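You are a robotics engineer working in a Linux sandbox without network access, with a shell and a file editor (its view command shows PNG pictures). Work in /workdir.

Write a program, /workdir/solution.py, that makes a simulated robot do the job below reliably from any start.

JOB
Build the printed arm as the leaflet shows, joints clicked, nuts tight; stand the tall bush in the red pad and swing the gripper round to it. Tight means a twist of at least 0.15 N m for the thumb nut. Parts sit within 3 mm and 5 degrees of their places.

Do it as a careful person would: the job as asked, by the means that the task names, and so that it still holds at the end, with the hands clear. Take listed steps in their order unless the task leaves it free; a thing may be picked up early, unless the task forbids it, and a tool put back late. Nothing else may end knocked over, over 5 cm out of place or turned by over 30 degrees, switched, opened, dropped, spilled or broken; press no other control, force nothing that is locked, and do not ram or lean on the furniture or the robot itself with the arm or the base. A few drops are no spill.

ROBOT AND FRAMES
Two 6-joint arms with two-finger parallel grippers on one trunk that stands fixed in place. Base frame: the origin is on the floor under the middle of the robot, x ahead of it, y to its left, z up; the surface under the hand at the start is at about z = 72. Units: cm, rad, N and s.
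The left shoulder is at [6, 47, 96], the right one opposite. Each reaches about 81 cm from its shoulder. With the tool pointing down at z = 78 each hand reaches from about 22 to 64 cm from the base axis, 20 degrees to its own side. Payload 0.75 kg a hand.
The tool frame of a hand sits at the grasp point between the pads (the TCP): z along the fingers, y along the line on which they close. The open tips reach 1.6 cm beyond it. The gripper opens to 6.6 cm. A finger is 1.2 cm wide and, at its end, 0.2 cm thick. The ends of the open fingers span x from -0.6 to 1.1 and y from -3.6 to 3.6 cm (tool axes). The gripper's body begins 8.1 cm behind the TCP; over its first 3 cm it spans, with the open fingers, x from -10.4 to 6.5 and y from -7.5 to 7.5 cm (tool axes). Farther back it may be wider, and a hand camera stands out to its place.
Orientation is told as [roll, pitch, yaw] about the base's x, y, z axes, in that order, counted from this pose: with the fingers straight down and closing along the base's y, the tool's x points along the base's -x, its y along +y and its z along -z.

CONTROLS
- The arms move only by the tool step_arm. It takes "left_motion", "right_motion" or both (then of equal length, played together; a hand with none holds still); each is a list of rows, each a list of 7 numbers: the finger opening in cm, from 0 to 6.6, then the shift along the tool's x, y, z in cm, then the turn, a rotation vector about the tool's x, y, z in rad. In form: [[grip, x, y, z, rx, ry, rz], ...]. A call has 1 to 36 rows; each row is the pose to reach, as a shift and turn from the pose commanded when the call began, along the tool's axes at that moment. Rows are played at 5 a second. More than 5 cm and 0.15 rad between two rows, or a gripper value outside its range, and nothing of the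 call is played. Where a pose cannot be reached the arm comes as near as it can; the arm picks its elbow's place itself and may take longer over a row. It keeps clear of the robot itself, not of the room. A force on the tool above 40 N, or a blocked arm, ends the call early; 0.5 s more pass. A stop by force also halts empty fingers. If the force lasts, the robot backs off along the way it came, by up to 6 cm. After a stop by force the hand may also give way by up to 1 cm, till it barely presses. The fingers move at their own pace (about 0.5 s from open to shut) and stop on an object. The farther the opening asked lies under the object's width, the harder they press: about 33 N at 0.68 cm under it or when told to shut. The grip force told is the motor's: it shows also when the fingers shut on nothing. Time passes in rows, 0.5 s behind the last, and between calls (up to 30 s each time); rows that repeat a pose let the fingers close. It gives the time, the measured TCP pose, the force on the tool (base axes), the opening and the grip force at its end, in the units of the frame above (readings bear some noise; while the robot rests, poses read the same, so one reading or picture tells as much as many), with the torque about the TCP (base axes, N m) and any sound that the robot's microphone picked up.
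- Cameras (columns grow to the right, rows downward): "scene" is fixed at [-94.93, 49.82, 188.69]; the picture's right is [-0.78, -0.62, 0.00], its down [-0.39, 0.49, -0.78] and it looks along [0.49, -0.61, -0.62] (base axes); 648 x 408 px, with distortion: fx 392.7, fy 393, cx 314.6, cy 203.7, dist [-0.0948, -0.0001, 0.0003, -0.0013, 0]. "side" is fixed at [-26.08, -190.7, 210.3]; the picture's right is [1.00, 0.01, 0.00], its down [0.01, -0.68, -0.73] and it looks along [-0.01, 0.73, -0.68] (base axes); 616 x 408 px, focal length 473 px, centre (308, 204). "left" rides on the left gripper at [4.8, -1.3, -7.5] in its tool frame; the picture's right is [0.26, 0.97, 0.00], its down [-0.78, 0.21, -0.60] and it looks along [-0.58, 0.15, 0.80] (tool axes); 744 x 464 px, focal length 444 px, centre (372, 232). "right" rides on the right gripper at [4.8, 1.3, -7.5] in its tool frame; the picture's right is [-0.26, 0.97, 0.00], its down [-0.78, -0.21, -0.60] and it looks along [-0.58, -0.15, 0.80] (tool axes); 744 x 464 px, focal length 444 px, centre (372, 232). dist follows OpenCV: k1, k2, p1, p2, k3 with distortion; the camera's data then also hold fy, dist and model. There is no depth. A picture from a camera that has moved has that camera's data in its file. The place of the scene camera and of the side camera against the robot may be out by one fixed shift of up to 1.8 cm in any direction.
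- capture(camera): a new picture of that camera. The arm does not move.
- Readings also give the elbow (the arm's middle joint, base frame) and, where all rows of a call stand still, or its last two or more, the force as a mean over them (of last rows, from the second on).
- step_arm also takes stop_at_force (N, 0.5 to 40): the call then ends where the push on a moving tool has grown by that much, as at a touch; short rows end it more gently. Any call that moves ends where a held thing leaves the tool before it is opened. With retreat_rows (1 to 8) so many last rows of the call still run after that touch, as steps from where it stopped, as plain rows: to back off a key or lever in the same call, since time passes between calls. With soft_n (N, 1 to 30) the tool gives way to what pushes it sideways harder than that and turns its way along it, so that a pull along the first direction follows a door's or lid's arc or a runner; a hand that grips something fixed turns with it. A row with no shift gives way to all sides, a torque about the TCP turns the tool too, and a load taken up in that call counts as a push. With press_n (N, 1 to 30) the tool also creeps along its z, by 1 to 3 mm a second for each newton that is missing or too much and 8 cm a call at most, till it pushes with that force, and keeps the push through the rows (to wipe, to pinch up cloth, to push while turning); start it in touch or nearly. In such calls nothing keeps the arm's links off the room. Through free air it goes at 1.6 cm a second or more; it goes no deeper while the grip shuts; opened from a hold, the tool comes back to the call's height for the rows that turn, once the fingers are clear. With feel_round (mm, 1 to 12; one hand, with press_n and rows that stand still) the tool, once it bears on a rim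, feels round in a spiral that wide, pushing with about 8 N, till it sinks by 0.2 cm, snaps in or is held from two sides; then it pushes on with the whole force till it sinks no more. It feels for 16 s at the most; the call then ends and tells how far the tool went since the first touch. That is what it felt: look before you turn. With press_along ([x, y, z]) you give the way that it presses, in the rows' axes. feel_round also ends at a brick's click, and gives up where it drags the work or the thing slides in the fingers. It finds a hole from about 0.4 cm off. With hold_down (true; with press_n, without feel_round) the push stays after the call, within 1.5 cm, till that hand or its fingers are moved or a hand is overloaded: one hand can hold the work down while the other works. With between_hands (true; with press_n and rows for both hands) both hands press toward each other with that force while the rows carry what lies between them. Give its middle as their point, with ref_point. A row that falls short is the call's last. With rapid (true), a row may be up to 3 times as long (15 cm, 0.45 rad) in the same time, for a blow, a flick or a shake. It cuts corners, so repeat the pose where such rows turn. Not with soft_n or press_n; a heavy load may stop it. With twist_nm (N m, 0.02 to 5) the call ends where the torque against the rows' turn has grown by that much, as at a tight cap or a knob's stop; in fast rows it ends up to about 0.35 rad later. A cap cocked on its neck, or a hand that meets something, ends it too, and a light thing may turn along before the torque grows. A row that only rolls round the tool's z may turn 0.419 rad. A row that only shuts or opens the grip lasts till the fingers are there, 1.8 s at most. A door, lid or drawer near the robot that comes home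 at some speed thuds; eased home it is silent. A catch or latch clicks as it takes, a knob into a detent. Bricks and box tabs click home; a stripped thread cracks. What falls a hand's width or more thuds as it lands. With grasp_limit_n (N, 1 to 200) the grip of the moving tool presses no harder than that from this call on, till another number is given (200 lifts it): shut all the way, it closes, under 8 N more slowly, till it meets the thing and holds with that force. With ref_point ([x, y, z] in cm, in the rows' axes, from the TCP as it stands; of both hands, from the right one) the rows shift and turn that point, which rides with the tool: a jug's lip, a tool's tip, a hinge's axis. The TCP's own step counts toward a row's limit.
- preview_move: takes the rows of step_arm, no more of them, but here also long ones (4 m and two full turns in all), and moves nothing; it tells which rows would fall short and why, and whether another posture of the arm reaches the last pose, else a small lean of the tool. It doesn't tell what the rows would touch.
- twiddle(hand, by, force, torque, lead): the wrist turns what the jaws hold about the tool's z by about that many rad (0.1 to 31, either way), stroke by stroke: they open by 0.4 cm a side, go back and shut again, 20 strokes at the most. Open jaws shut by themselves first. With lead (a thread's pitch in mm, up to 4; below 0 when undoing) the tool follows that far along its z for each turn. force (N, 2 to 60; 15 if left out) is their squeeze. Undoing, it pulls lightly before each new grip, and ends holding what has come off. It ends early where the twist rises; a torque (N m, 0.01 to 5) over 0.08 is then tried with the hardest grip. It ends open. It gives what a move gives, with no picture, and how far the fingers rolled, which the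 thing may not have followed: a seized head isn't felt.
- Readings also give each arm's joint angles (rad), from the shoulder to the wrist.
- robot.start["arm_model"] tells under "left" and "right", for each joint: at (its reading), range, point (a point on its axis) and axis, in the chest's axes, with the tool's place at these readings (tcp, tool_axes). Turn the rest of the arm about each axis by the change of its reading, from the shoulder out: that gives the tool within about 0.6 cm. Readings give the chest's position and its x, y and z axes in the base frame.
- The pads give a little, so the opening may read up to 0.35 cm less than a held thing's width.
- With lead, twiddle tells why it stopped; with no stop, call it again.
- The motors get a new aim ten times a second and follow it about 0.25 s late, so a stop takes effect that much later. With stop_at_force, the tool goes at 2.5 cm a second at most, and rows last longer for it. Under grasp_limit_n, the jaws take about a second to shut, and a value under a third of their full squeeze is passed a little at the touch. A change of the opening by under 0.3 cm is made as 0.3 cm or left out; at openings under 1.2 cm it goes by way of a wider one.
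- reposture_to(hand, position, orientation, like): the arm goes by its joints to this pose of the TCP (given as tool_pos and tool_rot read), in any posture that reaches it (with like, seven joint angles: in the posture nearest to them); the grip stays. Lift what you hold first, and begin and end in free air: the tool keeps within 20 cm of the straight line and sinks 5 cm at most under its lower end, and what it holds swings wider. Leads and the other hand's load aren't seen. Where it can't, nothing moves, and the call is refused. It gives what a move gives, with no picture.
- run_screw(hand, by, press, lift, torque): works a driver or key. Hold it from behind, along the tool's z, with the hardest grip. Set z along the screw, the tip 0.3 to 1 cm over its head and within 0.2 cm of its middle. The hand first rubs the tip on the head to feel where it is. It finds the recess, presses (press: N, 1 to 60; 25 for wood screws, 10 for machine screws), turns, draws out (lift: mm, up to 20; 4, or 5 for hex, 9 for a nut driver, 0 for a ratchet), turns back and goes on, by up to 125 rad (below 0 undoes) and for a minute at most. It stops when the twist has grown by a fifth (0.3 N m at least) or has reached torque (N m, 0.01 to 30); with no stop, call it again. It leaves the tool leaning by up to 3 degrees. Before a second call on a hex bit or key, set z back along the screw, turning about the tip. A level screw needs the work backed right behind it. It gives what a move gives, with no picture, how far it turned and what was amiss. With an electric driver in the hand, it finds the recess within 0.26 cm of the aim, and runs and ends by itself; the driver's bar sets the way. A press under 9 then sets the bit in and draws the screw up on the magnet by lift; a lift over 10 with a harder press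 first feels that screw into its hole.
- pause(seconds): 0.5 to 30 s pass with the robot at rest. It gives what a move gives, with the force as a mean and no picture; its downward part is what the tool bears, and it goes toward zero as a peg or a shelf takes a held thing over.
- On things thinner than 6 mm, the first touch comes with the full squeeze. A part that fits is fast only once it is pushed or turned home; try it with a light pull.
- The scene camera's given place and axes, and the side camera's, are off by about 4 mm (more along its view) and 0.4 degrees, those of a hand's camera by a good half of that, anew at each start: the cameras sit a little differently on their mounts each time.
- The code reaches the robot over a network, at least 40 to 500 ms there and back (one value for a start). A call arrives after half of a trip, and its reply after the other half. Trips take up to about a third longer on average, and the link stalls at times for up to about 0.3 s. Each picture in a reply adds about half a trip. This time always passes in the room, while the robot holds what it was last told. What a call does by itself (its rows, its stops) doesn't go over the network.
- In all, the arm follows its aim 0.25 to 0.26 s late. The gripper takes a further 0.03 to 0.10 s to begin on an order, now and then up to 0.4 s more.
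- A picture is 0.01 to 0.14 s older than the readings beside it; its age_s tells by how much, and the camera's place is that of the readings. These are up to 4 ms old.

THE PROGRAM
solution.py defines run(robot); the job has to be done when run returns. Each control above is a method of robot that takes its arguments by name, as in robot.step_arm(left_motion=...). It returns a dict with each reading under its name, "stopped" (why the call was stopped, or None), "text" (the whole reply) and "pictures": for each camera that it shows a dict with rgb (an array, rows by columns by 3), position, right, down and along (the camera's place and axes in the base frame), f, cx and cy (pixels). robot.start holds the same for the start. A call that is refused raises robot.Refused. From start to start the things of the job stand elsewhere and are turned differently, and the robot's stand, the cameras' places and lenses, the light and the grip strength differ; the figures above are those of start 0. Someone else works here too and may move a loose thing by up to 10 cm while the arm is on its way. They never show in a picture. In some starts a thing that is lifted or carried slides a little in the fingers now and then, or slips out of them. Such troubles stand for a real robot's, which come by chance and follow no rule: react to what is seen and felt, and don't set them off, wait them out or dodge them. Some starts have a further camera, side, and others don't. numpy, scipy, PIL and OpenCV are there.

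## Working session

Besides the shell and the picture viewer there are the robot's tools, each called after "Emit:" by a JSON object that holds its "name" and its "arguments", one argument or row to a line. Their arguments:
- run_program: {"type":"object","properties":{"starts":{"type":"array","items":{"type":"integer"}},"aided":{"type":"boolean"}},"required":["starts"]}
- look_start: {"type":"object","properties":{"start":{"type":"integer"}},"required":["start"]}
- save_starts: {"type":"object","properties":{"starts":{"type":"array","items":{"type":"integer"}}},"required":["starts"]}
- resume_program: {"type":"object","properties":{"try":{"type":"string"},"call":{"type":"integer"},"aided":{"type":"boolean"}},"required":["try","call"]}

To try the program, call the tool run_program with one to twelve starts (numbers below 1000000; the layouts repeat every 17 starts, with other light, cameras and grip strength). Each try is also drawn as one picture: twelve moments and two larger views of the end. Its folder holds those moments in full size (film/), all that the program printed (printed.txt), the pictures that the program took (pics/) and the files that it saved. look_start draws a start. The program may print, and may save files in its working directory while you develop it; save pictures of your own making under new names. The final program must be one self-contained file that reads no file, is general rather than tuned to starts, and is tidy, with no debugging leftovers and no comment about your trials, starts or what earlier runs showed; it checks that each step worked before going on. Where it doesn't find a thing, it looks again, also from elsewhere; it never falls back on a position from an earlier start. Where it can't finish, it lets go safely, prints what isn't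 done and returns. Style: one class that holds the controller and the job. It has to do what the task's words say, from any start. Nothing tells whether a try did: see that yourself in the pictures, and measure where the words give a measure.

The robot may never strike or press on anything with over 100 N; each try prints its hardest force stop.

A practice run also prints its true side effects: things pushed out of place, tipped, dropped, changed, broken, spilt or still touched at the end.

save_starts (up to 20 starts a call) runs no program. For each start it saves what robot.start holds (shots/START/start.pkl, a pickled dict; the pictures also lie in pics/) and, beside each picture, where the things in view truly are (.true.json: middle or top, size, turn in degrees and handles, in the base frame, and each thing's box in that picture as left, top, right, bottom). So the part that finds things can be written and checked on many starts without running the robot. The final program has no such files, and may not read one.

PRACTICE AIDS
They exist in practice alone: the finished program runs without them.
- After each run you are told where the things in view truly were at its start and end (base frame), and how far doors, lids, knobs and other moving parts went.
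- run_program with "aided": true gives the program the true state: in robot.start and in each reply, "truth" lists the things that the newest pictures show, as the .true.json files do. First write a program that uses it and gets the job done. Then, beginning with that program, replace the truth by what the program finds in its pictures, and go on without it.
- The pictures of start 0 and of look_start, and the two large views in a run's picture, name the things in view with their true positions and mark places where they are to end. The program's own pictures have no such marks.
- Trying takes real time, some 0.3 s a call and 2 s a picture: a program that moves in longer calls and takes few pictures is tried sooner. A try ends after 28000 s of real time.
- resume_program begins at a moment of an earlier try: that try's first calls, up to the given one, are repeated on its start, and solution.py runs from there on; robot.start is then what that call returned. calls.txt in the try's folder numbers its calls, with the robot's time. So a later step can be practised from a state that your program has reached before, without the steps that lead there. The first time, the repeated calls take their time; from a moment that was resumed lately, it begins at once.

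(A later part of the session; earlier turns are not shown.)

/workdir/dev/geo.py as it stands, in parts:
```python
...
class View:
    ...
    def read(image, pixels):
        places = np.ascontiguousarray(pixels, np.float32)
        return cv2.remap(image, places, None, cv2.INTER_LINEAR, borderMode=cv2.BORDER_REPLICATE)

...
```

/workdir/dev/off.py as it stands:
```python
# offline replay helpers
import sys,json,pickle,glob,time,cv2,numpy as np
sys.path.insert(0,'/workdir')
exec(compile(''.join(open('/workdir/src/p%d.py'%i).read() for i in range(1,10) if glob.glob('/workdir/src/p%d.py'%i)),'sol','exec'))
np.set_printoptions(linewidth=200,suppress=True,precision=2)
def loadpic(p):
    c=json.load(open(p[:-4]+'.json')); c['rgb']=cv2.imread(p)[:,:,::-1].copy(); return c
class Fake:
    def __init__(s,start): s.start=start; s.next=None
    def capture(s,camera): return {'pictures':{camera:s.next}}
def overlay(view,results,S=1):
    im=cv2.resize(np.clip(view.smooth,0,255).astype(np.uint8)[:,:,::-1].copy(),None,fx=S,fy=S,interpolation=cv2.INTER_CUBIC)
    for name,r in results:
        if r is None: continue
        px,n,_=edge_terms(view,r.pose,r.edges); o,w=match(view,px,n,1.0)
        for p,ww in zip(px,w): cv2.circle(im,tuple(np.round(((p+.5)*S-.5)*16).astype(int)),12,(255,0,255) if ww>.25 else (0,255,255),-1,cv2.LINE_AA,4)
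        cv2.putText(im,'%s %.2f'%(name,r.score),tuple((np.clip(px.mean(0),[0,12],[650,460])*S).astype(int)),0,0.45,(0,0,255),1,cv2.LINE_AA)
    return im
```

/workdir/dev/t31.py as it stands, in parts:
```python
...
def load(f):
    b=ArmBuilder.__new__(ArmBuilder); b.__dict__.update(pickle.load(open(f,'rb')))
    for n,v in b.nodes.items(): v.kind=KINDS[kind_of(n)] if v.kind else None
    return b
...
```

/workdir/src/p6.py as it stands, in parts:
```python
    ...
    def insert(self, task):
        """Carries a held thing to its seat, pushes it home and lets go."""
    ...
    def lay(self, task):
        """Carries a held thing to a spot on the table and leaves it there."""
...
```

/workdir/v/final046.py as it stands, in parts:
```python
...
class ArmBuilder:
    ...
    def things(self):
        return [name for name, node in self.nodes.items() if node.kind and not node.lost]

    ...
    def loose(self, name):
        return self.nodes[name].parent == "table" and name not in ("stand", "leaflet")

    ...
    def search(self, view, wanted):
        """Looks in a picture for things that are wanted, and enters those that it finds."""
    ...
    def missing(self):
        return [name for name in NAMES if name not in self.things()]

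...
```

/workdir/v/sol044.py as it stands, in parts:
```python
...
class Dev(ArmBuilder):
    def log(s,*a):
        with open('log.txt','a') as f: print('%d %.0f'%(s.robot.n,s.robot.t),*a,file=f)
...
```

```bash
cd /workdir; sed -n 140,363p src/p2.py | cut -c1-220
```

```text
def pegs(level):
    return [(disc(-0.9, 0, 0.5), level, level + 1.13), (disc(1.0, 0, 0.35), level, level + 1.13)]


def link(root, end, x, y, peg):
    return solid([(rounded((0, 0, root), (x, y, end)), 0, 1.2), (disc(x, y, 0.49, 0.31), 1.2, peg)],
                 [(disc(0, 0, 0.525, 0.33), level, side) for level, side in ((1.2, 1), (0, -1))])


def bracket_walls():
    spans = [((1.9, 3.1), (-2.6, -2.0), 5.4), ((1.9, 3.1), (-1.44, 2.6), 5.4),
             ((2.55, 3.1), (-2.0, -1.44), 5.4), ((1.9, 2.55), (-2.0, -1.44), 3.6)]
    return [(box(*sorted(np.multiply(xs, side)), *ys), 0, top) for xs, ys, top in spans for side in (1, -1)]


def kind(body, colours, count=1, rest=HERE, round_=False, sighted=0.95, filled=0.85, bare=0.85, score=0.48):
    """A sort of thing: its colour (or points for each of its colours), how it stands on the table,
    and the least shares and score with which it is recognised."""
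    if isinstance(colours, str):
        inner = np.concatenate([0.65 * piece + 0.35 * piece.mean(0) for piece in body.pieces if np.ptp(piece, axis=0).min() > 0.9])
        colours = {colours: thin(inner, 24)}
    colours = {colour: np.array(points, float) for colour, points in colours.items()}
    return Record(body=body, colours=colours, spot=next(iter(colours.values())).mean(0), step=np.clip(body.radius / 20, 0.25, 1.0),
                  count=count, rest=rest, round=round_, sighted=sighted, filled=filled, bare=bare, score=score)


@lru_cache(maxsize=None)
def rests_of(kind_):
    """All poses in which a thing can lie on the table, the usual one first."""
    sort = KINDS[kind_]
    pieces, planes, rests = sort.body.pieces, ConvexHull(sort.body.corners).equations, [sort.rest]
    middle = np.average([piece.mean(0) for piece in pieces], 0, [ConvexHull(piece).volume for piece in pieces])
    for plane in planes[np.argsort(planes[:, 3] + planes[:, :3] @ middle)[::-1]]:
        pose = shift(z=-plane[3])
        pose[:3, :3] = Rotation.align_vectors([-Z], [plane[:3]])[0].as_matrix()
        x, y, height = carry(pose, middle)
        ring = carry(inverse(pose), np.c_[disc(x, y, 0.12 * height), np.zeros(20)])
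        unlike = [norm((rest - pose)[2, 2 * sort.round:3]) > 0.45 for rest in rests]
        if all(unlike) and np.max(ring @ planes[:, :3].T + planes[:, 3]) < 0.02:
            rests.append(pose)
    return rests


def amended(record, **changes):
    return Record(**{**vars(record), **changes})


def kind_of(name):
    return name.rstrip(" 12")


CORNERS = list(product((-7.5, 4.6), (-2.8, 2.8)))
NUT = solid([(disc(0, 0, 1.07), 0.4, 1.4), (disc(0, 0, 0.8), 0, 0.4)], [(disc(0, 0, 0.32), 1.4, 1), (disc(0, 0, 0.32), 0, -1)])
KINDS = {
    "stand": kind(solid(
        [(box(-9, 6, -3.85, 3.85), -1.53, -1), (box(-9, 6, -3.85, 3.85), -11.95, -11.43),
         (disc(*PAD, 1.9), -11.6, -11.17), (rounded((*PAD, 2.2), (4.67, -3.18, 1.24)), -11.95, -11.6),
         (disc(0, 0, 1.72), -8.9, -4.35)],
        [(disc(*PAD, 1.165), -11.17, 1)] + [(disc(x, y, 0.41), -0.95, 1) for x, y in CORNERS],
        [(disc(0, 0, 1.85), -4.35, -1.53)] + [(disc(x, y, 0.8), -11.43, -1.53) for x, y in CORNERS]),
        {"red": np.c_[disc(*PAD, 1.55)[::2], np.full(10, -11.17)],
         "metal": [(6.3, -8.7, -11.6), (5.6, -6, -11.6), *block((-6, -2, 3), (-2, 2), [-1])]},
        rest=shift(z=11.95), sighted=0.6, bare=0.55, score=0.45),
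    "hub": kind(solid(
        [(rounded((3.7, 0, 1), (0, 0, 2.3), (-3.7, 0, 1), (0, -1e-4, 2.3)), -0.82, 0.1),
         (disc(3.7, 0, 0.25), 0.1, 2.2), (disc(-3.7, 0, 0.25), 0.1, 2.2), (disc(0, -1.75, 0.25), 0.1, 0.97)]),
        {"metal": block((-2, 2), (-0.5, 0.5), [0])}, score=0.35),
    "leaflet": kind(solid(
        hulls=[block((-18.8, 18.8), (0, 18.7), [0]) + block((-18.8, 18.8), [13], [26.6])],
        marks=[((-18.8, 0, 0), (18.8, 0, 0), -Y)] + [((x, 0, 0), (x, 6.5, 13.3), -Y) for x in (-18.8, 18.8)]),
        {"table": block(np.linspace(-16, 16, 9), [-1], [0]), "grey": block(np.linspace(-17.5, 17.5, 11), [0.3], [0.6])},
        sighted=0.15, bare=0.7, score=0.65),
    "foot": kind(solid(
        [(box(-4.85, 4.85, -2.26, 2.26, 1.3), 0, 1.2), *pegs(1.2)],
        [(hole, level, side) for hole in (disc(3.7, 0, 0.335), disc(-3.7, 0, 0.335), disc(0, -1.75, 0.3))
         for level, side in ((1.2, 1), (0, -1))]), "cream"),
    "column": kind(solid(
        [(box(-1.9, 1.9, -1.2, 1.2), 0, 8), *pegs(8)], [(disc(-0.9, 0, 0.53), 0, -1), (disc(1, 0, 0.38), 0, -1)]), "cream"),
    "bracket": kind(solid(
        [(box(-1.9, 1.9, -2.6, 2.6), 0, 1.76), *bracket_walls(),
         (disc(2.5, 0.42, 0.25), 5.4, 7.25), (disc(-2.5, 0.42, 0.25), 5.4, 7.25)],
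        [(disc(-0.9, -0.57, 0.53), 0, -1), (disc(1, -0.57, 0.38), 0, -1)]), "cream", score=0.43),
    "motor": kind(solid(
        [(disc(0, 0, 1.85), -2.85, 0, FRONT), (disc(0, 0, 1.72), -6.83, -2.85, FRONT),
         (box(-2.5, 2.5, 0.1, 1.85), 0, 0.5, FRONT), (box(-1.85, 1.85, -1.8, 0.1), 0, 0.5, FRONT),
         (disc(0, 0, 0.79), 0.5, 1.49, FRONT), (disc(0, 0, 0.49, 0.31), 1.49, 2.58, FRONT)]),
        {"brass": block((-0.3, 0.3), [-1.2], [0.3]), "metal": block((-1, 1), (1, 3.5, 6), [0])},
        rest=shift(z=1.88) @ turn(-0.025 * X), filled=0.65, score=0.4),
    "clamp": kind(solid(
        [(box(-3.4, 3.4, -1.09, 1.09, 0.6), 0, 1)],
        [(disc(x, 0, 0.365), level, side) for x in (2.5, -2.5) for level, side in ((1, 1), (0, -1))]), "blue"),
    "brass nut": kind(NUT, "brass", 2, round_=True, score=0.45),
    "black nut": kind(NUT, "black", 2, round_=True, score=0.42),
    "upper arm": kind(link(2.0, 1.4, 9.5, -2, 3.12), "cream"),
    "forearm": kind(link(1.5, 1.2, 2.5, -12.2, 2.2), "cream"),
    "cap": kind(solid([(disc(0, 0, 1.2), 0, 1.32)], [(disc(0, 0, 0.525), 0, -1)]), "blue", round_=True),
    "body": kind(solid(
        [(rounded((0, 0, 1.2), (-2.5, -1.4, 0.39), (-2.5, -2.6, 0.39), (2.5, -2.6, 0.39), (2.5, -1.4, 0.39)), 0, 1.2),
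         (disc(2.1, -2, 0.39, 0.2), 1.2, 2.22), (disc(-2.1, -2, 0.39, 0.2), 1.2, 2.22)],
        [(disc(0, 0, 0.525, 0.33), level, side) for level, side in ((1.2, 1), (0, -1))]), "orange"),
    "finger": kind(solid(
        [(rounded((0, 0, 0.79), (-0.2, -6.24, 0.15), (0.2, -6.24, 0.15)), 0, 1.2)],
        [(disc(0, 0, 0.43, 0.235), level, side) for level, side in ((1.2, 1), (0, -1))]), "black", 2),
    "bush": kind(solid([(disc(0, 0, 1.055), 0, 3.58)], [(disc(0, 0, 0.615), 3.58, 1)]), "grey", round_=True),
}
HUB_START, HUB_RANGE = turn(0.262 * Z), 1.31

# Where a thing can be gripped: x, y, the height of the fingertips' lowest corner, the direction in
# which the jaws close (None: any), the width, a cost, and a turn of the whole grip about the y axis.
HANDLES = {
    "foot": [(0, 0, 0.25, PI / 2, 4.52, 0), (-0.9, 0, 1.4, None, 1.0, 2)],
    "column": [(0, 0, 5.6, PI / 2, 2.4, 0), (0, 0, 5.6, 0, 3.8, 0.2), (-0.9, 0, 8.2, None, 1.0, 3), (1.0, 0, 8.2, None, 0.7, 4),
               (0, 0, 3.4, 0, 3.8, 3), (0, 0, 3.4, PI / 2, 2.4, 3), (1.1, 0, 6.9, PI / 2, 2.4, 4), (-1.1, 0, 6.9, PI / 2, 2.4, 4)],
    "bracket": [(0, 0, 0.3, PI / 2, 5.2, 0), (2.5, 0, 3.6, 0, 1.2, 2), (-2.5, 0, 3.6, 0, 1.2, 2),
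                (2.5, 0.42, 5.9, None, 0.5, 4), (-2.5, 0.42, 5.9, None, 0.5, 4)],
    "motor": [(0, 1.9, -0.9, 0, 3.7, 3, n * PI / 4) for n in range(8)] + [(0, y, -0.9, 0, 3.44, 3, a) for y in (3.45, 3.9) for a in (-0.3, 0, 0.3)]
    + [(0, 6.1, -0.9, 0, 3.44, 0, a) for a in (-1.57, -1.3, 1.3, 1.57)],
    "clamp": [(0, 0, 0.18, PI / 2, 2.18, 0)] + [(x, 0, low, PI / 2, 2.18, 4) for x in (-2.4, 2.4) for low in (0.18, 0.6)],
    "brass nut": [(0, 0, 0.4, None, 2.14, 0)],
    "black nut": [(0, 0, 0.4, None, 2.14, 0)],
    "upper arm": [(0, 0, 0.2, 1.363, 4.0, 0), (9.5, -2, 1.6, None, 0.9, 4), (5.7, -1.2, 0.25, 1.363, 3.3, 4)],
    "forearm": [(0, 0, 0.45, 0.202, 3.0, 0), (1.25, -6.1, 0.25, 0.202, 2.7, 4)],
    "cap": [(0, 0, 0.45, None, 2.4, 0)],
    "body": [(0, -0.9, 0.45, PI / 2, 4.2, 0), (0, -2, 0.3, 0, 5.78, 3)],
    "finger": [(0, 0, 0.45, 0, 1.58, 0), (0, -2.6, 0.25, 0, 1.05, 4),
               (-0.6, -1.6, -0.35, 0, 1.2, 4, PI / 2), (0.6, -1.6, -0.35, 0, 1.2, 4, -PI / 2)],
    "bush": [(0, 0, 1.8, None, 2.11, 0)],
}

# The leaflet's steps: a part, what it goes on, its seat there, how far above the seat it comes free,
# the hardest push that it gets (over FIRM if it clicks home), and the heights and directions in which it is slid over sharp ledges.
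STEPS = [Record(kind=kind_, parent=parent, seat=seat, free=free, push=push, ledges=ledges) for kind_, parent, seat, free, push, *ledges in [
    ("foot", "hub", shift(0, 0, 0.2), 2.15, 10),
    ("brass nut", "foot", shift(3.7, 0, 1.2), 1.15, 5),
    ("brass nut", "foot", shift(-3.7, 0, 1.2), 1.15, 5),
    ("column", "foot", shift(0, 0, 1.2), 1.3, 28),
    ("bracket", "column", shift(0, 0.57, 8), 1.3, 28),
    ("motor", "bracket", shift(0, -1.47, 3.6), 3.7, 10, (3.6, X), (1.7, -Y)),
    ("clamp", "bracket", shift(0, 0.42, 5.45), 1.95, 10),
    ("black nut", "bracket", shift(2.5, 0.42, 6.45), 0.95, 5),
    ("black nut", "bracket", shift(-2.5, 0.42, 6.45), 0.95, 5),
    ("upper arm", "motor", shift(0, -1.5, 0) @ FRONT, 1.2, 25),
    ("forearm", "upper arm", shift(9.5, -2, 1.2), 2.1, 22),
    ("cap", "upper arm", shift(9.5, -2, 2.4), 0.9, 22),
    ("body", "forearm", shift(2.5, -12.2, 1.2), 1.2, 22),
    ("finger", "body", shift(2.1, -2, 1.2), 1.2, 19),
    ("finger", "body", shift(-2.1, -2, 1.2), 1.2, 22),
    ("bush", "stand", shift(*PAD, -11.6), 0.45, 2),
]]
FIRM = 10
PINCH = np.array([0.34, 0, 1.1])


def pinching(point, azimuth, tilt, roll=0.0, low=0.45):
    """The tool's pose for a grip in which the fingertips' lowest corner is so far above a point."""
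    return shift(*point) @ shift(z=low + 0.5 * (np.cos(tilt) + np.sin(tilt))) @ pointing(azimuth, tilt, roll) @ shift(*-PINCH)


def grasps_at(kind_, handle, bearings=18, tilts=(0, 10, 20, 28, 35, 42, 48, 55, 62, 70, 80)):
    """The ways to hold a thing by a handle, each with the tool's pose in the thing's frame."""
    body, (x, y, low, closing, width, cost, *rolled) = KINDS[kind_].body, handle
    azimuths = np.arange(bearings) * 2 * PI / bearings if closing is None else (closing + PI / 2, closing - PI / 2)
    ways = list(product(azimuths, np.radians(tilts), (0, PI)))
    poses = turn(sum(rolled) * Y) @ np.array([pinching((x, y, 0), *way, low) for way in ways])
    clear = gaps(jaws(round(width + 0.3, 1)), poses, body, 0.1) > 0.06
    clear &= np.minimum(gaps(palm("left"), poses, body, 0.7), gaps(palm("right"), poses, body, 0.7)) > 0.6
    opening = min(OPEN, width + 1.4)
    lowest = carry(KINDS[kind_].rest @ poses, np.r_[jaws(opening).corners, palm("left").corners])[..., 2].min(1)
    return [Record(pose=pose, entry=pose, width=width, cost=cost, tilt=tilt, roll=roll, opening=opening, from_table=height > 0.05)
            for pose, (_, tilt, roll), good, height in zip(poses, ways, clear, lowest) if good]


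@lru_cache(maxsize=None)
def grasps_of(kind_):
    """The usual ways to hold a thing; the last are from below."""
    _, y, _, closing, width, *_ = HANDLES[kind_][0]
    top = KINDS[kind_].body.pieces[0][:, 2].max()
    below = [(0, y, low - top, closing and PI - closing, width, 5, PI) for low in (0.2, 0.65) if kind_ not in ("column", "motor")]
    return [grasp for handle in HANDLES[kind_] + below for grasp in grasps_at(kind_, handle)]


@lru_cache(maxsize=None)
def far_grasps(kind_):
    """Finely graded ways to take a thing by a round handle; jaws that enter off centre draw it over as they shut."""
    return [amended(grasp, entry=grasp.pose @ shift(y=side * (OPEN - grasp.opening) / 2), opening=OPEN if side else grasp.opening)
            for handle in HANDLES[kind_] if handle[3] is None
            for grasp in grasps_at(kind_, handle, 120, np.arange(40, 63, 1.5)) for side in (-1, 0, 1)]


def apart(lefts, rights):
    """For each pair of grasps of the left and of the right hand, the room that the two have to spare."""
    room = np.full((len(lefts), len(rights)), np.inf)
    for (n, left), (width, opening) in product(enumerate(lefts), {(right.width, right.opening) for right in rights}):
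        alike = [m for m, right in enumerate(rights) if right.width == width]
        poses = inverse(left.pose) @ np.array([rights[m].pose for m in alike])
        pairs = [(jaws(opening), jaws(left.opening), 0.25), (jaws(width), jaws(left.width), 0.25), (palm("right"), palm("left"), 3),
                 (jaws(opening), palm("left"), 1.5), (palm("right"), jaws(left.opening), 1.5)]
        room[n, alike] = np.min([gaps(first, poses, second, least + 1) - least for first, second, least in pairs], 0)
    return room


def twins(kind_):
    """The turns after which a thing looks the same."""
    count = 18 if KINDS[kind_].round else 2 if kind_ == "clamp" else 1
    return [turn(2 * PI * n / count * Z) for n in range(count)]


NAMES = [f"{name} {n + 1}" if sort.count > 1 else name for name, sort in KINDS.items() for n in range(sort.count)]
# The spots on the table that the left camera surveys, with the hand's azimuth and tilt; the right mirrors them.
SURVEY = [(44, 3, 0.3, 0.1), (33, 8, 0, -0.1), (26, 5, 0, -0.25), (33, 26, 0, -0.1), (28, 36, 0, -0.2),
          (48, 28, 0, 0), (50, 16, 0, 0.05), (60, 14, 0.6, 0.15)]
APPROACH = 6.0      # how far before a thing the hand stops to look
HOVER = 2.0         # how far above where it comes free a carried thing stops
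REGRASP = 3.0       # the cost of changing the grip on a thing
THREAD = 0.62       # how far above its seat a nut rests on the thread
PITCH = 0.08
TWIST = 0.13        # the rise of a stroke's mean twist, in N m, when the nut has begun to bite
LEAN = 25.0         # the torque, in N cm, that keeps the hub on its stop while a nut is turned
DRAG = 0.35         # how far a nut may carry the hand off before a stroke ends
NUT_OPENING = 3.0


# ------------------------------------------------------------------ ways and their costs
```

```bash
cd /workdir; cat dev/t65.py; cat dev/harness.py | head -150; cat dev/mock.py | head -120
```

```text
import re,glob,sys,numpy as np
for pre in sys.argv[1:]:
  for f in sorted(glob.glob('/workdir/runs/%s*/log.txt'%pre)):
    L=open(f).read().split('\n'); out=[]; hub=None; last=None
    for i,l in enumerate(L):
        m=re.search(r' (looked|released) \[([^\]]*)\].* hub (\S+) \[([^\]]*)\] y(\S+) t(\S+)',l)
        if m:
            miss=[float(x) for x in m[2].split()]; c=np.array([float(x) for x in m[4].split(',')])
            if m[1]=='looked': last=miss; continue
            name=L[i+1].split('released ')[-1]
            if name=='foot' and c[2]>80: hub=c
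            if c[2]>76 and name in('motor','upper arm','forearm','cap','body','finger 1','finger 2') and hub is not None:
                a=np.radians(-75+float(m[3])); d=c-hub; al=d[0]*np.cos(a)+d[1]*np.sin(a)
                k=4 if name=='motor' else 5
                out.append('%s %+.1f>%+.1f (%.1f %.1f)'%(name[:2],last[k],miss[k],al,c[2]))
    print(f[14:-8][-3:],' '.join(out))

# ---------------------------------------------------------------- dev harness
import pickle, time, os, json, traceback
np.set_printoptions(linewidth=200, suppress=True, precision=2)
class Proxy:
    def __init__(s, robot): s.r=robot; s.n=0; s.t=0; s.start=robot.start; s.Refused=robot.Refused; s.b=None; s.truth=None
    def __getattr__(s, name):
        f=getattr(s.r,name)
        def call(**k):
            s.n+=1; r=f(**k); s.t=r.get('t',s.t)
            if r.get('truth'): s.truth=r['truth']
            extra=[l for l in r['text'].split('\n') if l and not l.startswith(('left_','right_','t:','chest','left joints','right joints','stops so far'))]
            if extra and (name!='capture' or 'heard' in r['text']): s.b.log('   !',name,' | '.join(extra)[:300],[k for k in r if not k.startswith(('left','right')) and k not in('t','text','pictures','stopped','truth','chest position','chest axes')])
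            return r
        return call
def overlay(view,results,S=1):
    im=cv2.resize(np.clip(view.rgb,0,255).astype(np.uint8)[:,:,::-1].copy(),None,fx=S,fy=S,interpolation=cv2.INTER_CUBIC)
    for name,r in results:
        if r is None: continue
        px,n,_=edge_terms(view,r.pose,r.edges); o,w=match(view,px,n,1.0)
        for p,ww in zip(px,w): cv2.circle(im,tuple(np.round(((p+.5)*S-.5)*16).astype(int)),14,(255,0,255) if ww>.25 else (0,255,255),-1,cv2.LINE_AA,4)
        cv2.putText(im,'%s %.2f'%(name,r.score),tuple((np.clip(px.mean(0),[0,12],[650,460])*S).astype(int)),0,0.5,(0,0,255),1,cv2.LINE_AA)
    return im
_view_of=view_of
def view_of(p):
    v=_view_of(p); v.rgb=np.asarray(p['rgb']); v.res=[]; return v
class Dev(ArmBuilder):
    def log(s,*a):
        with open('log.txt','a') as f: print('%d %.0f'%(s.robot.n,s.robot.t),*a,file=f)
    def report(s,view,name,r):
        if r is not None: view.res.append((name,r))
    def snap(s,hand):
        s.flush(); v=super().snap(hand); v.n=s.robot.n; s.last=v; return v
    def flush(s):
        v=getattr(s,'last',None); s.last=None
        if v is not None and v.res:
            os.makedirs('ov',exist_ok=True); cv2.imwrite('ov/%04d.jpg'%v.n,overlay(v,v.res,2),[1,88])
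            with open('fits.txt','a') as f: print(v.n,v.hand,'; '.join('%s %.2f n%d sc%.1f su%.1f'%(n,r.score,len(r.edges),r.scatter,r.surprise) for n,r in v.res),file=f)
    def save(s,tag=''):
        s.flush(); d={k:v for k,v in s.__dict__.items() if k not in('robot','last')}
        d['nodes']={n:Record(**{**v.__dict__,'kind':bool(v.kind)}) for n,v in s.nodes.items()}
        d['arms']={n:Record(**{**a.__dict__,'view':Record(centre=a.view.centre,focus=a.view.focus,size=a.view.size)}) for n,a in s.arms.items()}
        os.makedirs('ck',exist_ok=True); pickle.dump(d,open('ck/%d.pkl'%s.robot.n,'wb')); s.log('CHECKPOINT',tag)
def dev_builder(robot):
    P=Proxy(robot); cfg=[l.split() for l in open('/workdir/dev/resume.txt') if l.strip()]
    when=lambda c:[float(l.split()[1]) for l in open('/workdir/runs/%s/log.txt'%c[0]) if l.startswith(c[1]+' ') and 'CHECKPOINT' in l][0]
    cfg=cfg and min(cfg,key=lambda c:abs(when(c)-robot.start['t']))
    if cfg and robot.start.get('t',1)>0:
        b=Dev.__new__(Dev); b.__dict__.update(pickle.load(open('/workdir/runs/%s/ck/%s.pkl'%tuple(cfg[:2]),'rb'))); b.robot=P; P.n=int(cfg[1])
        for n,v in b.nodes.items(): v.kind=KINDS[kind_of(n)] if v.kind else None
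        b.resumed=True
        for k,v in dict(sounds=set(),failures=Counter(),rests={n:[KINDS[kind_of(n)].rest] for n in NAMES}).items(): b.__dict__.setdefault(k,v)
    else: b=Dev(P); b.resumed=False
    P.b=b
    return b
def _play(s,hand,poses,grip=None,touching=False,**o):
    before=s.arms[hand].joints; r=ArmBuilder.play(s,hand,poses,grip,touching,**o)
    with open('leads.txt','a') as f: print(json.dumps([s.robot.n,hand,bool(touching),len(s.load(hand)),len(poses),list(s.arms[hand].joints),list(s.arms[hand].joints-before),list(s.lead(hand)),list(s.arms[hand].rest)]),file=f)
    return r
Dev.play=_play
def _trace(s,hand,left,side): s.log('     adv %.1f'%(left*10),side*10,'rest',(s.arms[hand].rest*1000).round(0))
Dev.trace=_trace

def _tru(b,near):
    t=min(b.robot.truth,key=lambda t:norm(np.subtract(t['centre'],near))) if b.robot.truth else None
    return '' if not t else '%s y%s t%s'%(t['centre'],t.get('yaw'),t.get('tilt'))
def _trace2(s,task,tag,r=None):
    extra=''
    if r: extra='F %s'%np.round(r[task.hand+'_force'])
    elif tag in('above','looked','released','leaning'): extra='sd %s hub %.1f %s'%((np.sqrt(np.diag(s.doubt_between(task.parent,task.name)))*[10,10,10,57,57,57]).round(1),np.degrees(twist_of(inverse(HUB_START)@s.between('stand','hub'))[5]),_tru(s,carry(s.pose(task.name),s.nodes[task.name].kind.body.centre)))
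    if tag=='plan': G=grasps_of(task.kind); extra='%s to %s %.1f '%(task.name,task.parent,task.cost)+' '.join('%s w%.1f t%d r%d%s'%(h,G[n].width,np.degrees(G[n].tilt),G[n].roll,'' if p is None else ' @%s'%p[:3,3].round()) for h,n,p in task.holds)
    if tag=='picked': extra='open %.2f inhand %s'%(s.arms[task.hand].opening,(twist_of(grasps_of(task.kind)[task.holds[-1][1]].pose@s.between(task.hand,task.name))*[10,10,10,57,57,57]).round(1))
    if tag.startswith('back'): extra=_tru(s,s.pose(task.name)[:3,3])
    m='' if tag.startswith(('plan','picked')) or not hasattr(task,'seat') else (s.miss(task)*[10,10,10,57,57,57]).round(1)
    s.log(' ',tag,m,extra)
    if tag in('picked','released'): s.phase=tag; s.save(tag+' '+task.name)
Dev.trace2=_trace2
def _trace3(s,e): s.log('  SETBACK' if isinstance(e,Exception) else '  NOTE',e)
Dev.trace3=_trace3
# control-flow smoke test: perfect robot, no vision
from t24 import *
import traceback
class Mock:
    Refused=KeyError
    def __init__(s,b): s.b=b; s.aim={h:a.aim for h,a in b.arms.items()}; s.q={h:a.joints for h,a in b.arms.items()}; s.w={h:6.6 for h in b.arms}; s.want=2.07; s.touch=False; s.n=0; s.say=''
    def step_arm(s,left_motion=None,right_motion=None,**o):
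        h='left' if left_motion else 'right'; rows=left_motion or right_motion; a=s.b.arms[h]; s.n+=1; assert len(rows)<=36
        lim=3 if o.get('rapid') else 1; prev=HERE
        for r in rows:
            P=pose_of(np.array(r[1:])); d=twist_of(inverse(prev)@P); prev=P
            assert norm(d[:3])<=5*lim and norm(d[3:])<=.15*lim and 0<=r[0]<=6.6,(d,r)
        s.aim[h]=a.aim@P
        if not s.touch: s.q[h]=along(a.shoulder,[a.aim@pose_of(np.array(r[1:])) for r in rows],s.q[h])[-1]-DROOP-a.way*FRICTION
        s.w[h]=rows[-1][0] or s.want
        r=dict(stopped=None,text=s.say); s.say=''
        for h,a in s.b.arms.items():
            T=forward(a.shoulder,s.q[h]); side=-1 if h=='left' else 1
            r.update({h+'_tool_pos':T[:3,3],h+'_tool_rot':Rotation.from_matrix(T[:3,:3]*[-1,1,-1]).as_euler('xyz'),h+'_joint angles':np.insert(s.q[h]*[side,1,1,side,1,side],2,0),h+'_grip_width':s.w[h],h+'_moment':np.zeros(3)})
        return r
class M(ArmBuilder):
    def snap(s,h): return Record(hand=h)
    def study(s,v,first=()): return {n:0.6 for n in s.things()}
    def find_hub(s,v): pass
    def track(s,*a): return None
    def scan(s,v):
        for n in s.missing():
            if n in s.nodes: s.put(n,'table',shift(*s.pose(n)[:2,3])@s.nodes[n].kind.rest,np.zeros(6))
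    def sightings(s,*a): return []
    def close_on(s,h,n,g): s.robot.want=g.width-.1; super().close_on(h,n,g); s.robot.want=2.07
    def play(s,h,p,grip=None,touching=False,**o):
        s.robot.touch=touching and s.__dict__.get('pressing'); w=s.robot.want
        if s.held(h): s.robot.want=s.arms[h].width
        r=super().play(h,p,grip,touching,**o); s.robot.want=w; return r
    def press(s,t,a,b):
        s.lower(t,THREAD*('nut' in t.kind)); s.pressing=True
        if b>FIRM: s.rock(t,5); s.robot.say='snap'
        super().press(t,a,b); s.pressing=False
    def slide_in(s,t,*a): super().slide_in(t,*a); return True
    def trace2(s,t,tag,*a):
        if tag.startswith(('plan','released','swing')): print(s.robot.n,tag,t.name,t.parent,flush=True)
    def tighten(s,t):
        s.put(t.name,t.parent,t.seat,np.zeros(6)); super().tighten(t)
    def trace3(s,e): print('  !',e)
if __name__=='__main__':
    b=world(int(sys.argv[1])); b.__class__=M; b.robot=Mock(b)
    for n in NAMES:
        if n not in b.nodes: print('adding',n); b.add(n,'table',shift(30+3*len(n),20-45*(n[-1]=='2')),np.zeros(6),KINDS[kind_of(n)])
    if len(sys.argv)>2:
        T=b.plan(STEPS[0]); h,n,_=T.holds[0]; b.pick(h,T.name,grasps_of('foot')[n]); b.recover(); b.survey(['foot']); b.inspect('foot'); b.shove('clamp'); b.survey(['clamp']); sys.exit()
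    b.work()
```

```bash
cd /workdir; python dev/t65.py 044 038 | cut -c1-230; cat src/p4.py | sed -n 120,227p
```

```text
105 mo +0.5>+0.5 (0.0 97.0) up -0.2>-0.4 (4.5 96.3) fo +0.2>+0.1 (10.6 89.0) ca -0.2>-0.7 (9.6 95.0) bo +1.1>+1.0 (12.0 81.8) fi +0.0>-0.0 (14.1 78.0) fi -0.2>-0.6 (9.8 77.9)
106 
107 mo +0.1>-0.0 (0.0 97.0) up -0.8>-1.0 (4.5 96.3) fo -0.8>-0.8 (10.5 89.0) ca -0.2>-0.0 (9.6 95.0) bo +0.4>+0.4 (11.8 81.9) fi -0.1>+0.1 (13.8 78.0) fi +0.8>+0.6 (9.7 78.0)
108 mo +0.4>+0.8 (-0.0 97.0) up -0.4>-0.4 (4.5 96.3) fo -0.0>-0.0 (10.7 89.0) ca -0.4>-0.8 (9.6 94.9) bo +0.1>+0.2 (12.0 81.8) fi -1.1>-1.0 (14.0 77.9) fi -0.3>-0.3 (9.8 77.9)
109 mo +0.9>+0.7 (-0.0 97.0) up -0.2>-0.4 (4.4 96.4) fo -0.9>-0.9 (10.6 89.2) ca -0.6>-0.6 (9.6 95.1)
110 mo +0.5>+0.6 (0.0 97.0) up -1.3>-1.8 (4.5 96.2) fo -1.4>-1.5 (10.2 88.8) ca -0.1>-0.2 (9.4 94.8) bo -0.4>-0.2 (11.2 81.6) fi -0.6>-0.4 (13.0 77.5) fi -0.8>-0.7 (8.8 77.8)
111 mo +0.4>+0.4 (-0.0 97.0) up -0.4>-0.6 (4.5 96.3) fo -0.6>-0.8 (10.6 89.0) ca -0.0>+0.5 (9.7 94.9) bo +0.3>+0.2 (11.7 81.8) fi -0.5>-0.2 (13.8 77.8) fi -0.1>-0.2 (9.6 77.9)
112 mo +0.3>+0.3 (0.0 97.0) up -0.5>-0.6 (4.4 96.3) fo -0.3>-0.4 (10.6 89.0) ca -0.0>-0.2 (9.6 95.0) bo -0.7>-0.5 (11.8 81.8) fi -0.8>-0.6 (13.7 77.9) fi -0.2>-0.3 (9.6 78.0)
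113 mo -0.8>-0.6 (-0.0 97.0) up +0.4>+0.2 (4.6 96.3) fo -0.6>-0.7 (10.7 89.1) ca +0.1>-0.4 (9.7 95.1) bo +0.4>+0.5 (12.0 81.9) fi -0.3>-0.6 (14.1 78.0) fi +0.5>+0.3 (9.9 78.0)
114 mo +0.0>+0.2 (-0.0 97.0) up -0.7>-0.7 (4.4 96.3) fo -0.8>-0.8 (10.4 88.9) ca +0.1>+0.5 (9.5 94.9) bo -0.0>+0.1 (11.6 81.7) fi -1.0>-1.1 (13.6 77.8) fi -0.5>-0.4 (9.3 77.9)
115 mo -0.2>-0.1 (0.1 97.0) up -0.5>-0.5 (4.5 96.3) fo -0.6>-0.7 (10.6 89.0) ca -0.6>-0.5 (9.6 94.9) bo -0.2>-0.2 (11.9 81.8) fi -1.0>-0.8 (13.8 77.8) fi -0.6>-0.6 (9.6 77.9)
116 mo +0.2>+0.4 (-0.1 97.0) up -1.0>-1.4 (4.3 96.3) fo -0.3>-0.3 (10.5 89.1) ca +0.1>+0.3 (9.4 95.0) bo -0.3>-0.3 (11.8 81.9) fi +0.0>+0.3 (13.8 78.0) fi +0.1>-0.1 (9.6 78.0)
t12 mo -0.0>+0.4 (-0.0 97.0) up -1.3>-1.6 (4.4 96.3) fo -0.3>-0.3 (10.5 89.0) ca -0.1>+0.0 (9.5 94.9) bo -0.4>-0.3 (11.7 81.8) fi -0.6>-0.5 (13.7 77.8)
t13 mo -0.1>+0.1 (-0.0 97.0) up -0.2>-1.1 (4.4 96.3) fo -0.6>-0.6 (10.4 88.9) ca -0.2>-0.3 (9.5 94.9) bo -0.1>-0.2 (11.6 81.7) fi -0.7>-0.6 (13.6 77.7) fi -0.8>-0.9 (9.4 77.9)
t14 mo +0.6>+0.0 (-0.0 97.0)
t15 mo +0.7>+0.8 (-0.0 97.0) up -0.5>-0.6 (4.5 96.4) fo -0.1>-0.4 (10.8 89.1) ca +0.3>+0.2 (9.6 95.1) bo +0.8>+0.8 (12.2 82.0) fi -0.1>-0.0 (14.2 78.1) fi -0.1>-0.2 (10.1 78.0)
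t16 
t17 mo -0.0>-0.0 (0.0 97.0) up -0.5>-1.0 (4.4 96.3) fo -0.3>-0.4 (10.4 88.9) ca -0.3>-0.0 (9.4 94.9) bo -0.0>-0.1 (11.5 81.7) fi +0.2>+0.0 (13.5 77.7) fi +0.1>+0.2 (9.2 77.8)
t18 mo +0.5>+0.4 (0.1 97.0) up +0.2>-0.2 (4.4 96.3) fo +0.1>+0.1 (10.7 89.1) ca +0.4>+0.9 (9.5 95.0) bo +0.2>+0.3 (12.0 81.9) fi +0.1>-0.0 (14.1 78.0) fi -0.4>-0.5 (9.9 78.0)
t19 mo +0.1>+0.2 (0.0 97.0) up -0.0>-0.1 (4.4 96.3) fo -0.3>-0.6 (10.6 89.1) ca -0.7>-0.7 (9.5 95.0) bo +0.1>+0.2 (12.0 81.9) fi -0.3>-0.2 (13.9 78.0) fi +0.0>-0.1 (9.7 78.0)
t20 
t21 mo +0.3>+0.7 (-0.0 97.0) up -0.5>-0.3 (4.5 96.3) fo -0.6>-0.6 (10.5 89.0) ca -0.3>-0.3 (9.6 95.0) bo -0.7>-0.7 (11.9 81.8) fi +0.2>+0.2 (13.8 77.9) fi -0.5>-0.4 (9.5 78.0)
t24 mo +1.1>+1.0 (-0.0 97.0) up -0.1>-0.4 (4.4 96.4) fo -1.2>-1.2 (10.5 89.2) ca -0.9>-1.0 (9.6 95.1) bo -0.6>-0.4 (11.9 82.0) fi -1.2>-1.1 (13.8 78.0) fi -0.7>-0.7 (9.6 78.1)
t26 mo +0.6>+1.0 (0.1 97.0) up +0.7>-0.3 (4.6 96.3) fo -0.4>-0.5 (10.7 88.9) ca +0.1>+0.7 (9.8 94.9) bo +0.4>+0.2 (11.9 81.7) fi -0.7>-0.7 (13.9 77.8) fi -0.4>-0.3 (9.8 77.9)
        high = [[], [backward(shoulder, parked(hand))], [(start + goal) / 2 + [0, -0.45, 0.1, 0, 0, 0]]]
        for slope in (0.2, 0.12, 0.06):
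            ways = [[start, a, *via, b, goal] for a in exits(ends[0], start, slope) for b in exits(ends[1], goal, slope) for via in high]
            for way in sorted(ways, key=lambda way: norm(np.diff(way, axis=0) * TRAVEL, axis=1).sum()):
                legs = list(zip(map(tuple, way), map(tuple, way[1:])))
                if all(free(*leg, slope) for leg in (legs[0], legs[-1], *legs[1:-1])):
                    return way[1:]

    def park(self, hand):
        if norm(self.pose(hand) - parked(hand)) > 5:
            self.travel(hand, parked(hand), insist=False)

    def travel(self, hand, pose, grip=None, insist=True):
        """Goes to a pose by a free way, to within a centimetre or so; the jaws open fully only where there is room."""
        arm = self.arms[hand]
        goal = backward(arm.shoulder, pose)
        if grip == OPEN:
            ends = np.array([self.joints(hand), goal])
            grip = max((OPEN, 4.5, 3.0, arm.grip), key=lambda opening: min(0.5, *self.room(hand, ends, self.obstacles(), opening)))
        opening = arm.opening if grip is None else max(grip, arm.opening)
        way = self.route(hand, goal, opening)
        if way is None and insist:
            self.park(OTHER[hand])
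            way = self.route(hand, goal, opening)
        if way is None:
            raise Setback(f"no free way for the {hand} arm")
        last = [corner for corner in [self.joints(hand), *way] if norm(corner - goal) > 1e-6][-1:] or [goal]
        corners = [self.reading_for(hand, corner) + DROOP for corner in way]
        corners[-1] = corners[-1] + FRICTION * np.clip((goal - last[0]) / 0.02, -1, 1)
        if self.follow(hand, corners, grip=grip)["stopped"]:
            raise Setback(f"the {hand} arm was stopped on its way")
        arm.aim = blend(arm.aim, forward(arm.shoulder, arm.joints + DROOP + arm.way * FRICTION), 0.4)
        arm.rest = self.lead(hand) - arm.way * FRICTION

    def facing(self, hand, point, distance_, axes, row=120):
        """The tool's pose, with these axes, from which a point shows in a row of the picture."""
        ray = carry(self.nodes[hand + " camera"].local, distance_ * unit(np.array([0, (row - 232) / 444, 1])))
        return shift(*(point - carry(axes, ray))) @ axes

    def stride(self, hand, steps, pace, grip=None, push=None, **options):
        """Turns the joints by steps, with the command of each ahead by its friction.

        push is a force and its point, for a tool that bears on something on its way.
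        """
        arm, corners = self.arms[hand], []
        at, way = arm.joints + arm.rest, arm.way
        for step in steps:
            step = step * ((step * way > 0) | (np.abs(step) > 0.0008))
            way = np.where(step != 0, np.sign(step), way)
            lead = way * FRICTION + (self.strain(hand, at + self.bend(hand, at), *push) if push else 0)
            corners += [at + lead, at + step + lead]
            at = at + step
        return self.follow(hand, corners + [at] * bool(push), pace, grip, touching=bool(push), **options)

    def strain(self, hand, joints, force, point):
        """The lead of each joint's command that makes the tool push with a force at a point."""
        return jacobian(self.arms[hand].shoulder, joints).T @ np.r_[force, np.cross(point, force)] / STIFFNESS

    def glide(self, hand, pose, pace=0.4, grip=None, **options):
        """Goes straight to a nearby pose."""
        now, joints = self.pose(hand), self.joints(hand)
        miss = twist_of(inverse(now) @ pose)
        count = 1 + int(norm(miss[:3]) / 1.5 + norm(miss[3:]) / 0.15)
        path = along(self.arms[hand].shoulder, [blend(now, pose, n / count) for n in range(count + 1)], joints)
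        return self.stride(hand, np.diff(path, axis=0), pace, grip, **options)

    def nudge(self, hand, pose, point):
        """A small step toward a pose, most exact at a point; shoulder and elbow aren't reversed for a trifle."""
        arm, at, weights = self.arms[hand], shift(*point), np.array([1, 1, 1, 7, 7, 7])
        miss = np.r_[weights * twist_of(inverse(at) @ pose @ inverse(self.pose(hand)) @ at), np.zeros(6)]
        rates = np.r_[weights[:, None] * (adjoint(inverse(at)) @ jacobian(arm.shoulder, self.joints(hand))), 2 * np.eye(6)]
        stiff = np.sign(arm.way) * [0, 1, 1, 0, 0, 0]
        step = lsq_linear(rates, miss, (np.where(stiff > 0, 0, -1), np.where(stiff < 0, 0, 1)))
        if step.cost > 0.03:
            step = lsq_linear(rates, miss)
        return self.stride(hand, [step.x], 0.2)

    def advance(self, hand, goal, point, axis, till=0.0, patience=4, wary=False):
        """Steps along an axis that ends at a goal of the tool, till so far from it; False where it stalls.

        The point, in the tool's frame, is the one to keep on the line. If wary, slow headway off the line counts as a stall.
        """
        arm, stalls, nearest = self.arms[hand], 0, np.inf
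        for _ in range(40):
            miss = carry(goal, point) - carry(self.pose(hand), point)
            left, stalls = miss @ axis, stalls + 1
            if left < nearest - max(0.08, 2 * wary * norm(miss - left * axis)):
                stalls, nearest, rest = 0, left, arm.rest
            self.trace(hand, left, miss - left * axis)
            if left < till + 0.06 or stalls >= patience:
                break
            wanted = max(till, left - 0.3) * axis + 0.3 * (miss - left * axis)
            if self.nudge(hand, shift(*-wanted) @ goal, carry(self.pose(hand), point))["stopped"]:
                return False
        arm.rest = rest
        return left < till + 0.06

    def trace(self, *values):
        pass

    def grip(self, hand, opening):
        return self.play(hand, [self.arms[hand].aim] * 2, opening)

    def bear(self, hand, pose, force, point, pace=0.15, **options):
        """Aims for a pose while the tool, which touches something at a point, pushes on it with a force."""
        arm, joints = self.arms[hand], self.joints(hand)
        goal, lead = arm.joints + backward(arm.shoulder, pose, joints) - joints, self.strain(hand, joints, force, point)
        return self.follow(hand, [goal + arm.rest + lead + np.clip(lead, -FRICTION, FRICTION)], pace, touching=True, **options)
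```

```bash
cd /workdir; cat > dev/t66.py <<'E'
import re,glob,sys,pickle,numpy as np
sys.path.insert(0,'/workdir/dev')
for pre in sys.argv[1:]:
  for f in sorted(glob.glob('/workdir/runs/%s*/log.txt'%pre)):
    L=open(f).read().split('\n'); out=[]; lay=None
    for i,l in enumerate(L):
        m=re.search(r' plan +(.*) to (\S+)',l)
        if m: lay=m[1] if m[2]=='table' else None; z=[]
        m=re.search(r' (bear \d+|looked) \[([^\]]*)\]',l)
        if m and lay:
            z.append(m[2].split()[2])
            if m[1]=='looked': out.append('%s %s'%(lay[:5],'/'.join(z[-3:]))); lay=None
    print(f[14:-8][-3:],'; '.join(out))
E
python dev/t66.py 044 038 | cut -c1-260; cat dev/t31.py | head -30; ls runs | tail -30
```

```text
105 colum -0.2/-0.2/1.; brack 0.7/0.2/0.2; clamp -0.3/0.1
106 colum -0.1/0.7
107 brack 0.2/0.1; motor 0.9/1.3
108 colum -0.2/-0.2/0.2
109 
110 
111 motor 1.3/1.4; upper -0.6/-0.8/-0.4; finge 0.4/-0./0.4
112 
113 colum 0.8/0.7; brack 1.3/0.5
114 colum 0.9/0.8; clamp -0.7/-0.6/0.1
115 clamp 0.2/0.
116 colum 0.3/0.1; brack -0.2/-0.3; body 1./1.5; finge -0.1/-0.2/0.2
t12 colum 0.7/0.6; clamp 0.7/0.7/0.1; finge -0./-0./0.5; finge 0.4/0.9
t13 clamp -1./-1./-0.7
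t14 colum -0./1.9; brack 0.1/0./-0.; brack 1./-0.3
t15 colum -0.1/-0.2/0.
t16 
t17 colum 1./1.; motor 0.6/2.
t18 colum 0.5/0.5/0.4; brack 0.3/0.3/0.5; clamp 0.9/0.9/0.9; finge 0.6/0.4/0.5
t19 colum 1.6/1.; upper 0.6/0.6/1.4
t20 colum 0.8/0.4
t21 colum 0.4/0.3
t24 brack 1.5/1.1
t26 motor 1.5/1.6; upper -0.4/-0.6/2.2; finge 0.1/0./0.3
from off import *
import pickle
def load(f):
    b=ArmBuilder.__new__(ArmBuilder); b.__dict__.update(pickle.load(open(f,'rb')))
    for n,v in b.nodes.items(): v.kind=KINDS[kind_of(n)] if v.kind else None
    return b
if __name__=='__main__':
  for f in('149','160'):
    b=load('/workdir/runs/018_start0/ck/%s.pkl'%f)
    G=b.between('brass nut 1','left'); c=carry(G,jaws(2.1).corners); print(c[np.argsort(c[:,2])[:4]].round(2),np.degrees(np.arccos(-G[2,2])))
    print(b.miss('brass nut 1','foot',shift(-3.7,0,1.2)).round(3), b.pose('brass nut 1')[:3,3],b.pose('foot')[:3,3], b.pose('left')[:3,2])
039_start14
040_start20
041_start21
042_start12
043_start16
044_start105
044_start106
044_start107
044_start108
044_start109
044_start110
044_start111
044_start112
044_start113
044_start114
044_start115
044_start116
045_start106
046_start117
046_start118
046_start119
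046_start120
046_start121
046_start122
046_start123
046_start124
046_start125
046_start126
046_start127
046_start128
```

```bash
cd /workdir; cat > dev/t67.py <<'E'
from t31 import *
import glob,os
for pre in sys.argv[1:]:
  for d in sorted(glob.glob('/workdir/runs/%s*'%pre)):
    out=[];prev=None
    for f in sorted(glob.glob(d+'/ck/*.pkl'),key=lambda f:int(os.path.basename(f)[:-4])):
        b=load(f); m=b.missing(); 
        r=[n for n in b.things() if n in b.rests and len(b.rests[n])>1 and b.loose(n)]
        s=','.join(m)+('|'+','.join(r) if r else '')
        if s!=prev: out.append('%s:%s'%(os.path.basename(f)[:-4],s or '-')); prev=s
    print(d[-6:],' '.join(out))
E
cd dev; python t67.py 044 038 2>&1 | cut -c1-260; cat t24.py | head -40
```

```text
art105 78:finger 2 202:finger 2|body 2116:finger 2 2209:- 2244:bush 2264:-
art106 26:-
art107 26:- 2039:bush 2054:-
art108 26:-
art109 26:-
art110 26:-
art111 26:-
art112 26:- 86:brass nut 2 331:-
art113 26:-
art114 26:-
art115 78:clamp 109:-
art116 26:-
tart12 26:- 1622:finger 2 1670:-
tart13 78:clamp 736:-
tart14 26:- 675:black nut 2
tart15 26:-
tart16 26:- 105:motor 283:motor,clamp 323:motor,black nut 1
tart17 26:-
tart18 26:-
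tart19 26:-
tart20 26:-
tart21 26:- 302:black nut 1 1042:-
tart24 26:-
tart26 26:-
# planner feasibility on true layouts
from t22 import *
def world(k):
    st=pickle.load(open('/workdir/shots/%d/start.pkl'%k,'rb')); b=ArmBuilder(Fake(st)); T=truth(k); seen=[]
    hub=HUBS[k]
    def put(n,x,y,yaw,origin=False):
        s=KINDS[kind_of(n)]; P=turn(np.radians(yaw)*Z)@s.rest; c=carry(P,s.body.centre)*(not origin)
        b.add(n,'table',shift(x-c[0],y-c[1])@P,np.zeros(6),s)
    put('stand',*hub,-90,True); b.add('hub','stand',HUB_START,np.zeros(6),KINDS['hub']); put('leaflet',*LEAF.get(k,(hub[0]+14,-25,-92)),True)
    for n in NAMES:
        for t in T:
            if t['name']==TN.get(kind_of(n)) and not any(norm(np.subtract(t['centre'],c))<.5 for c in seen) and n not in b.nodes:
                seen.append(t['centre']); put(n,*t['centre'][:2],t['yaw'])
    return b
HUBS={k:(52.5,0.5) for k in range(17)}; HUBS.update({3:(52.5,-4.5),7:(57.5,.5),9:(57.5,.5),11:(57.5,.5),14:(52.5,-4.5),16:(52.5,-4.5)})
LEAF={3:(66,-30.4,-84),7:(78,-19,-90),8:(66.8,-17,-101),9:(76.6,-17,-86),10:(67.3,-18.5,-86),11:(72.6,-22,-100),12:(67.3,-25,-94),13:(63.8,-22.5,-91),14:(64.9,-22.5,-93),15:(68.2,-28.6,-80),16:(67.2,-27,-100)}
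if __name__=='__main__':
  for kd in HANDLES: print(kd,len(grasps_of(kd)),end='; ')
  for k in map(int,sys.argv[1:]):
    b=world(k); used=[]; out=[]; t=time.time()
    for kd,par,seat,free in [(s.kind,s.parent,s.seat,s.free) for s in STEPS]:
        ns=[n for n in b.things() if kind_of(n)==kd and n not in used]
        if not ns: continue
        n=ns[0]; used.append(n); S=b.pose(par)@seat; G=grasps_of(kd); s=kd+':'
        for h in('left','right'):
            pc=b.pick_costs(h,n,b.pose(n)); sc,_=b.seat_costs(h,n,S,free); i=np.argmin(pc+sc)
            s+=' %s %.1f/%.1f/%.1f'%(h[0],pc.min(),sc.min(),(pc+sc)[i])+('(w%.1f t%d r%d)'%(G[i].width,np.degrees(G[i].tilt),G[i].roll) if (pc+sc)[i]<np.inf else '')
        out.append(s); b.put(n,par,seat,np.zeros(6))
    print('\n',k,'%.0fs'%(time.time()-t),' | '.join(out).replace('inf','-'))
```

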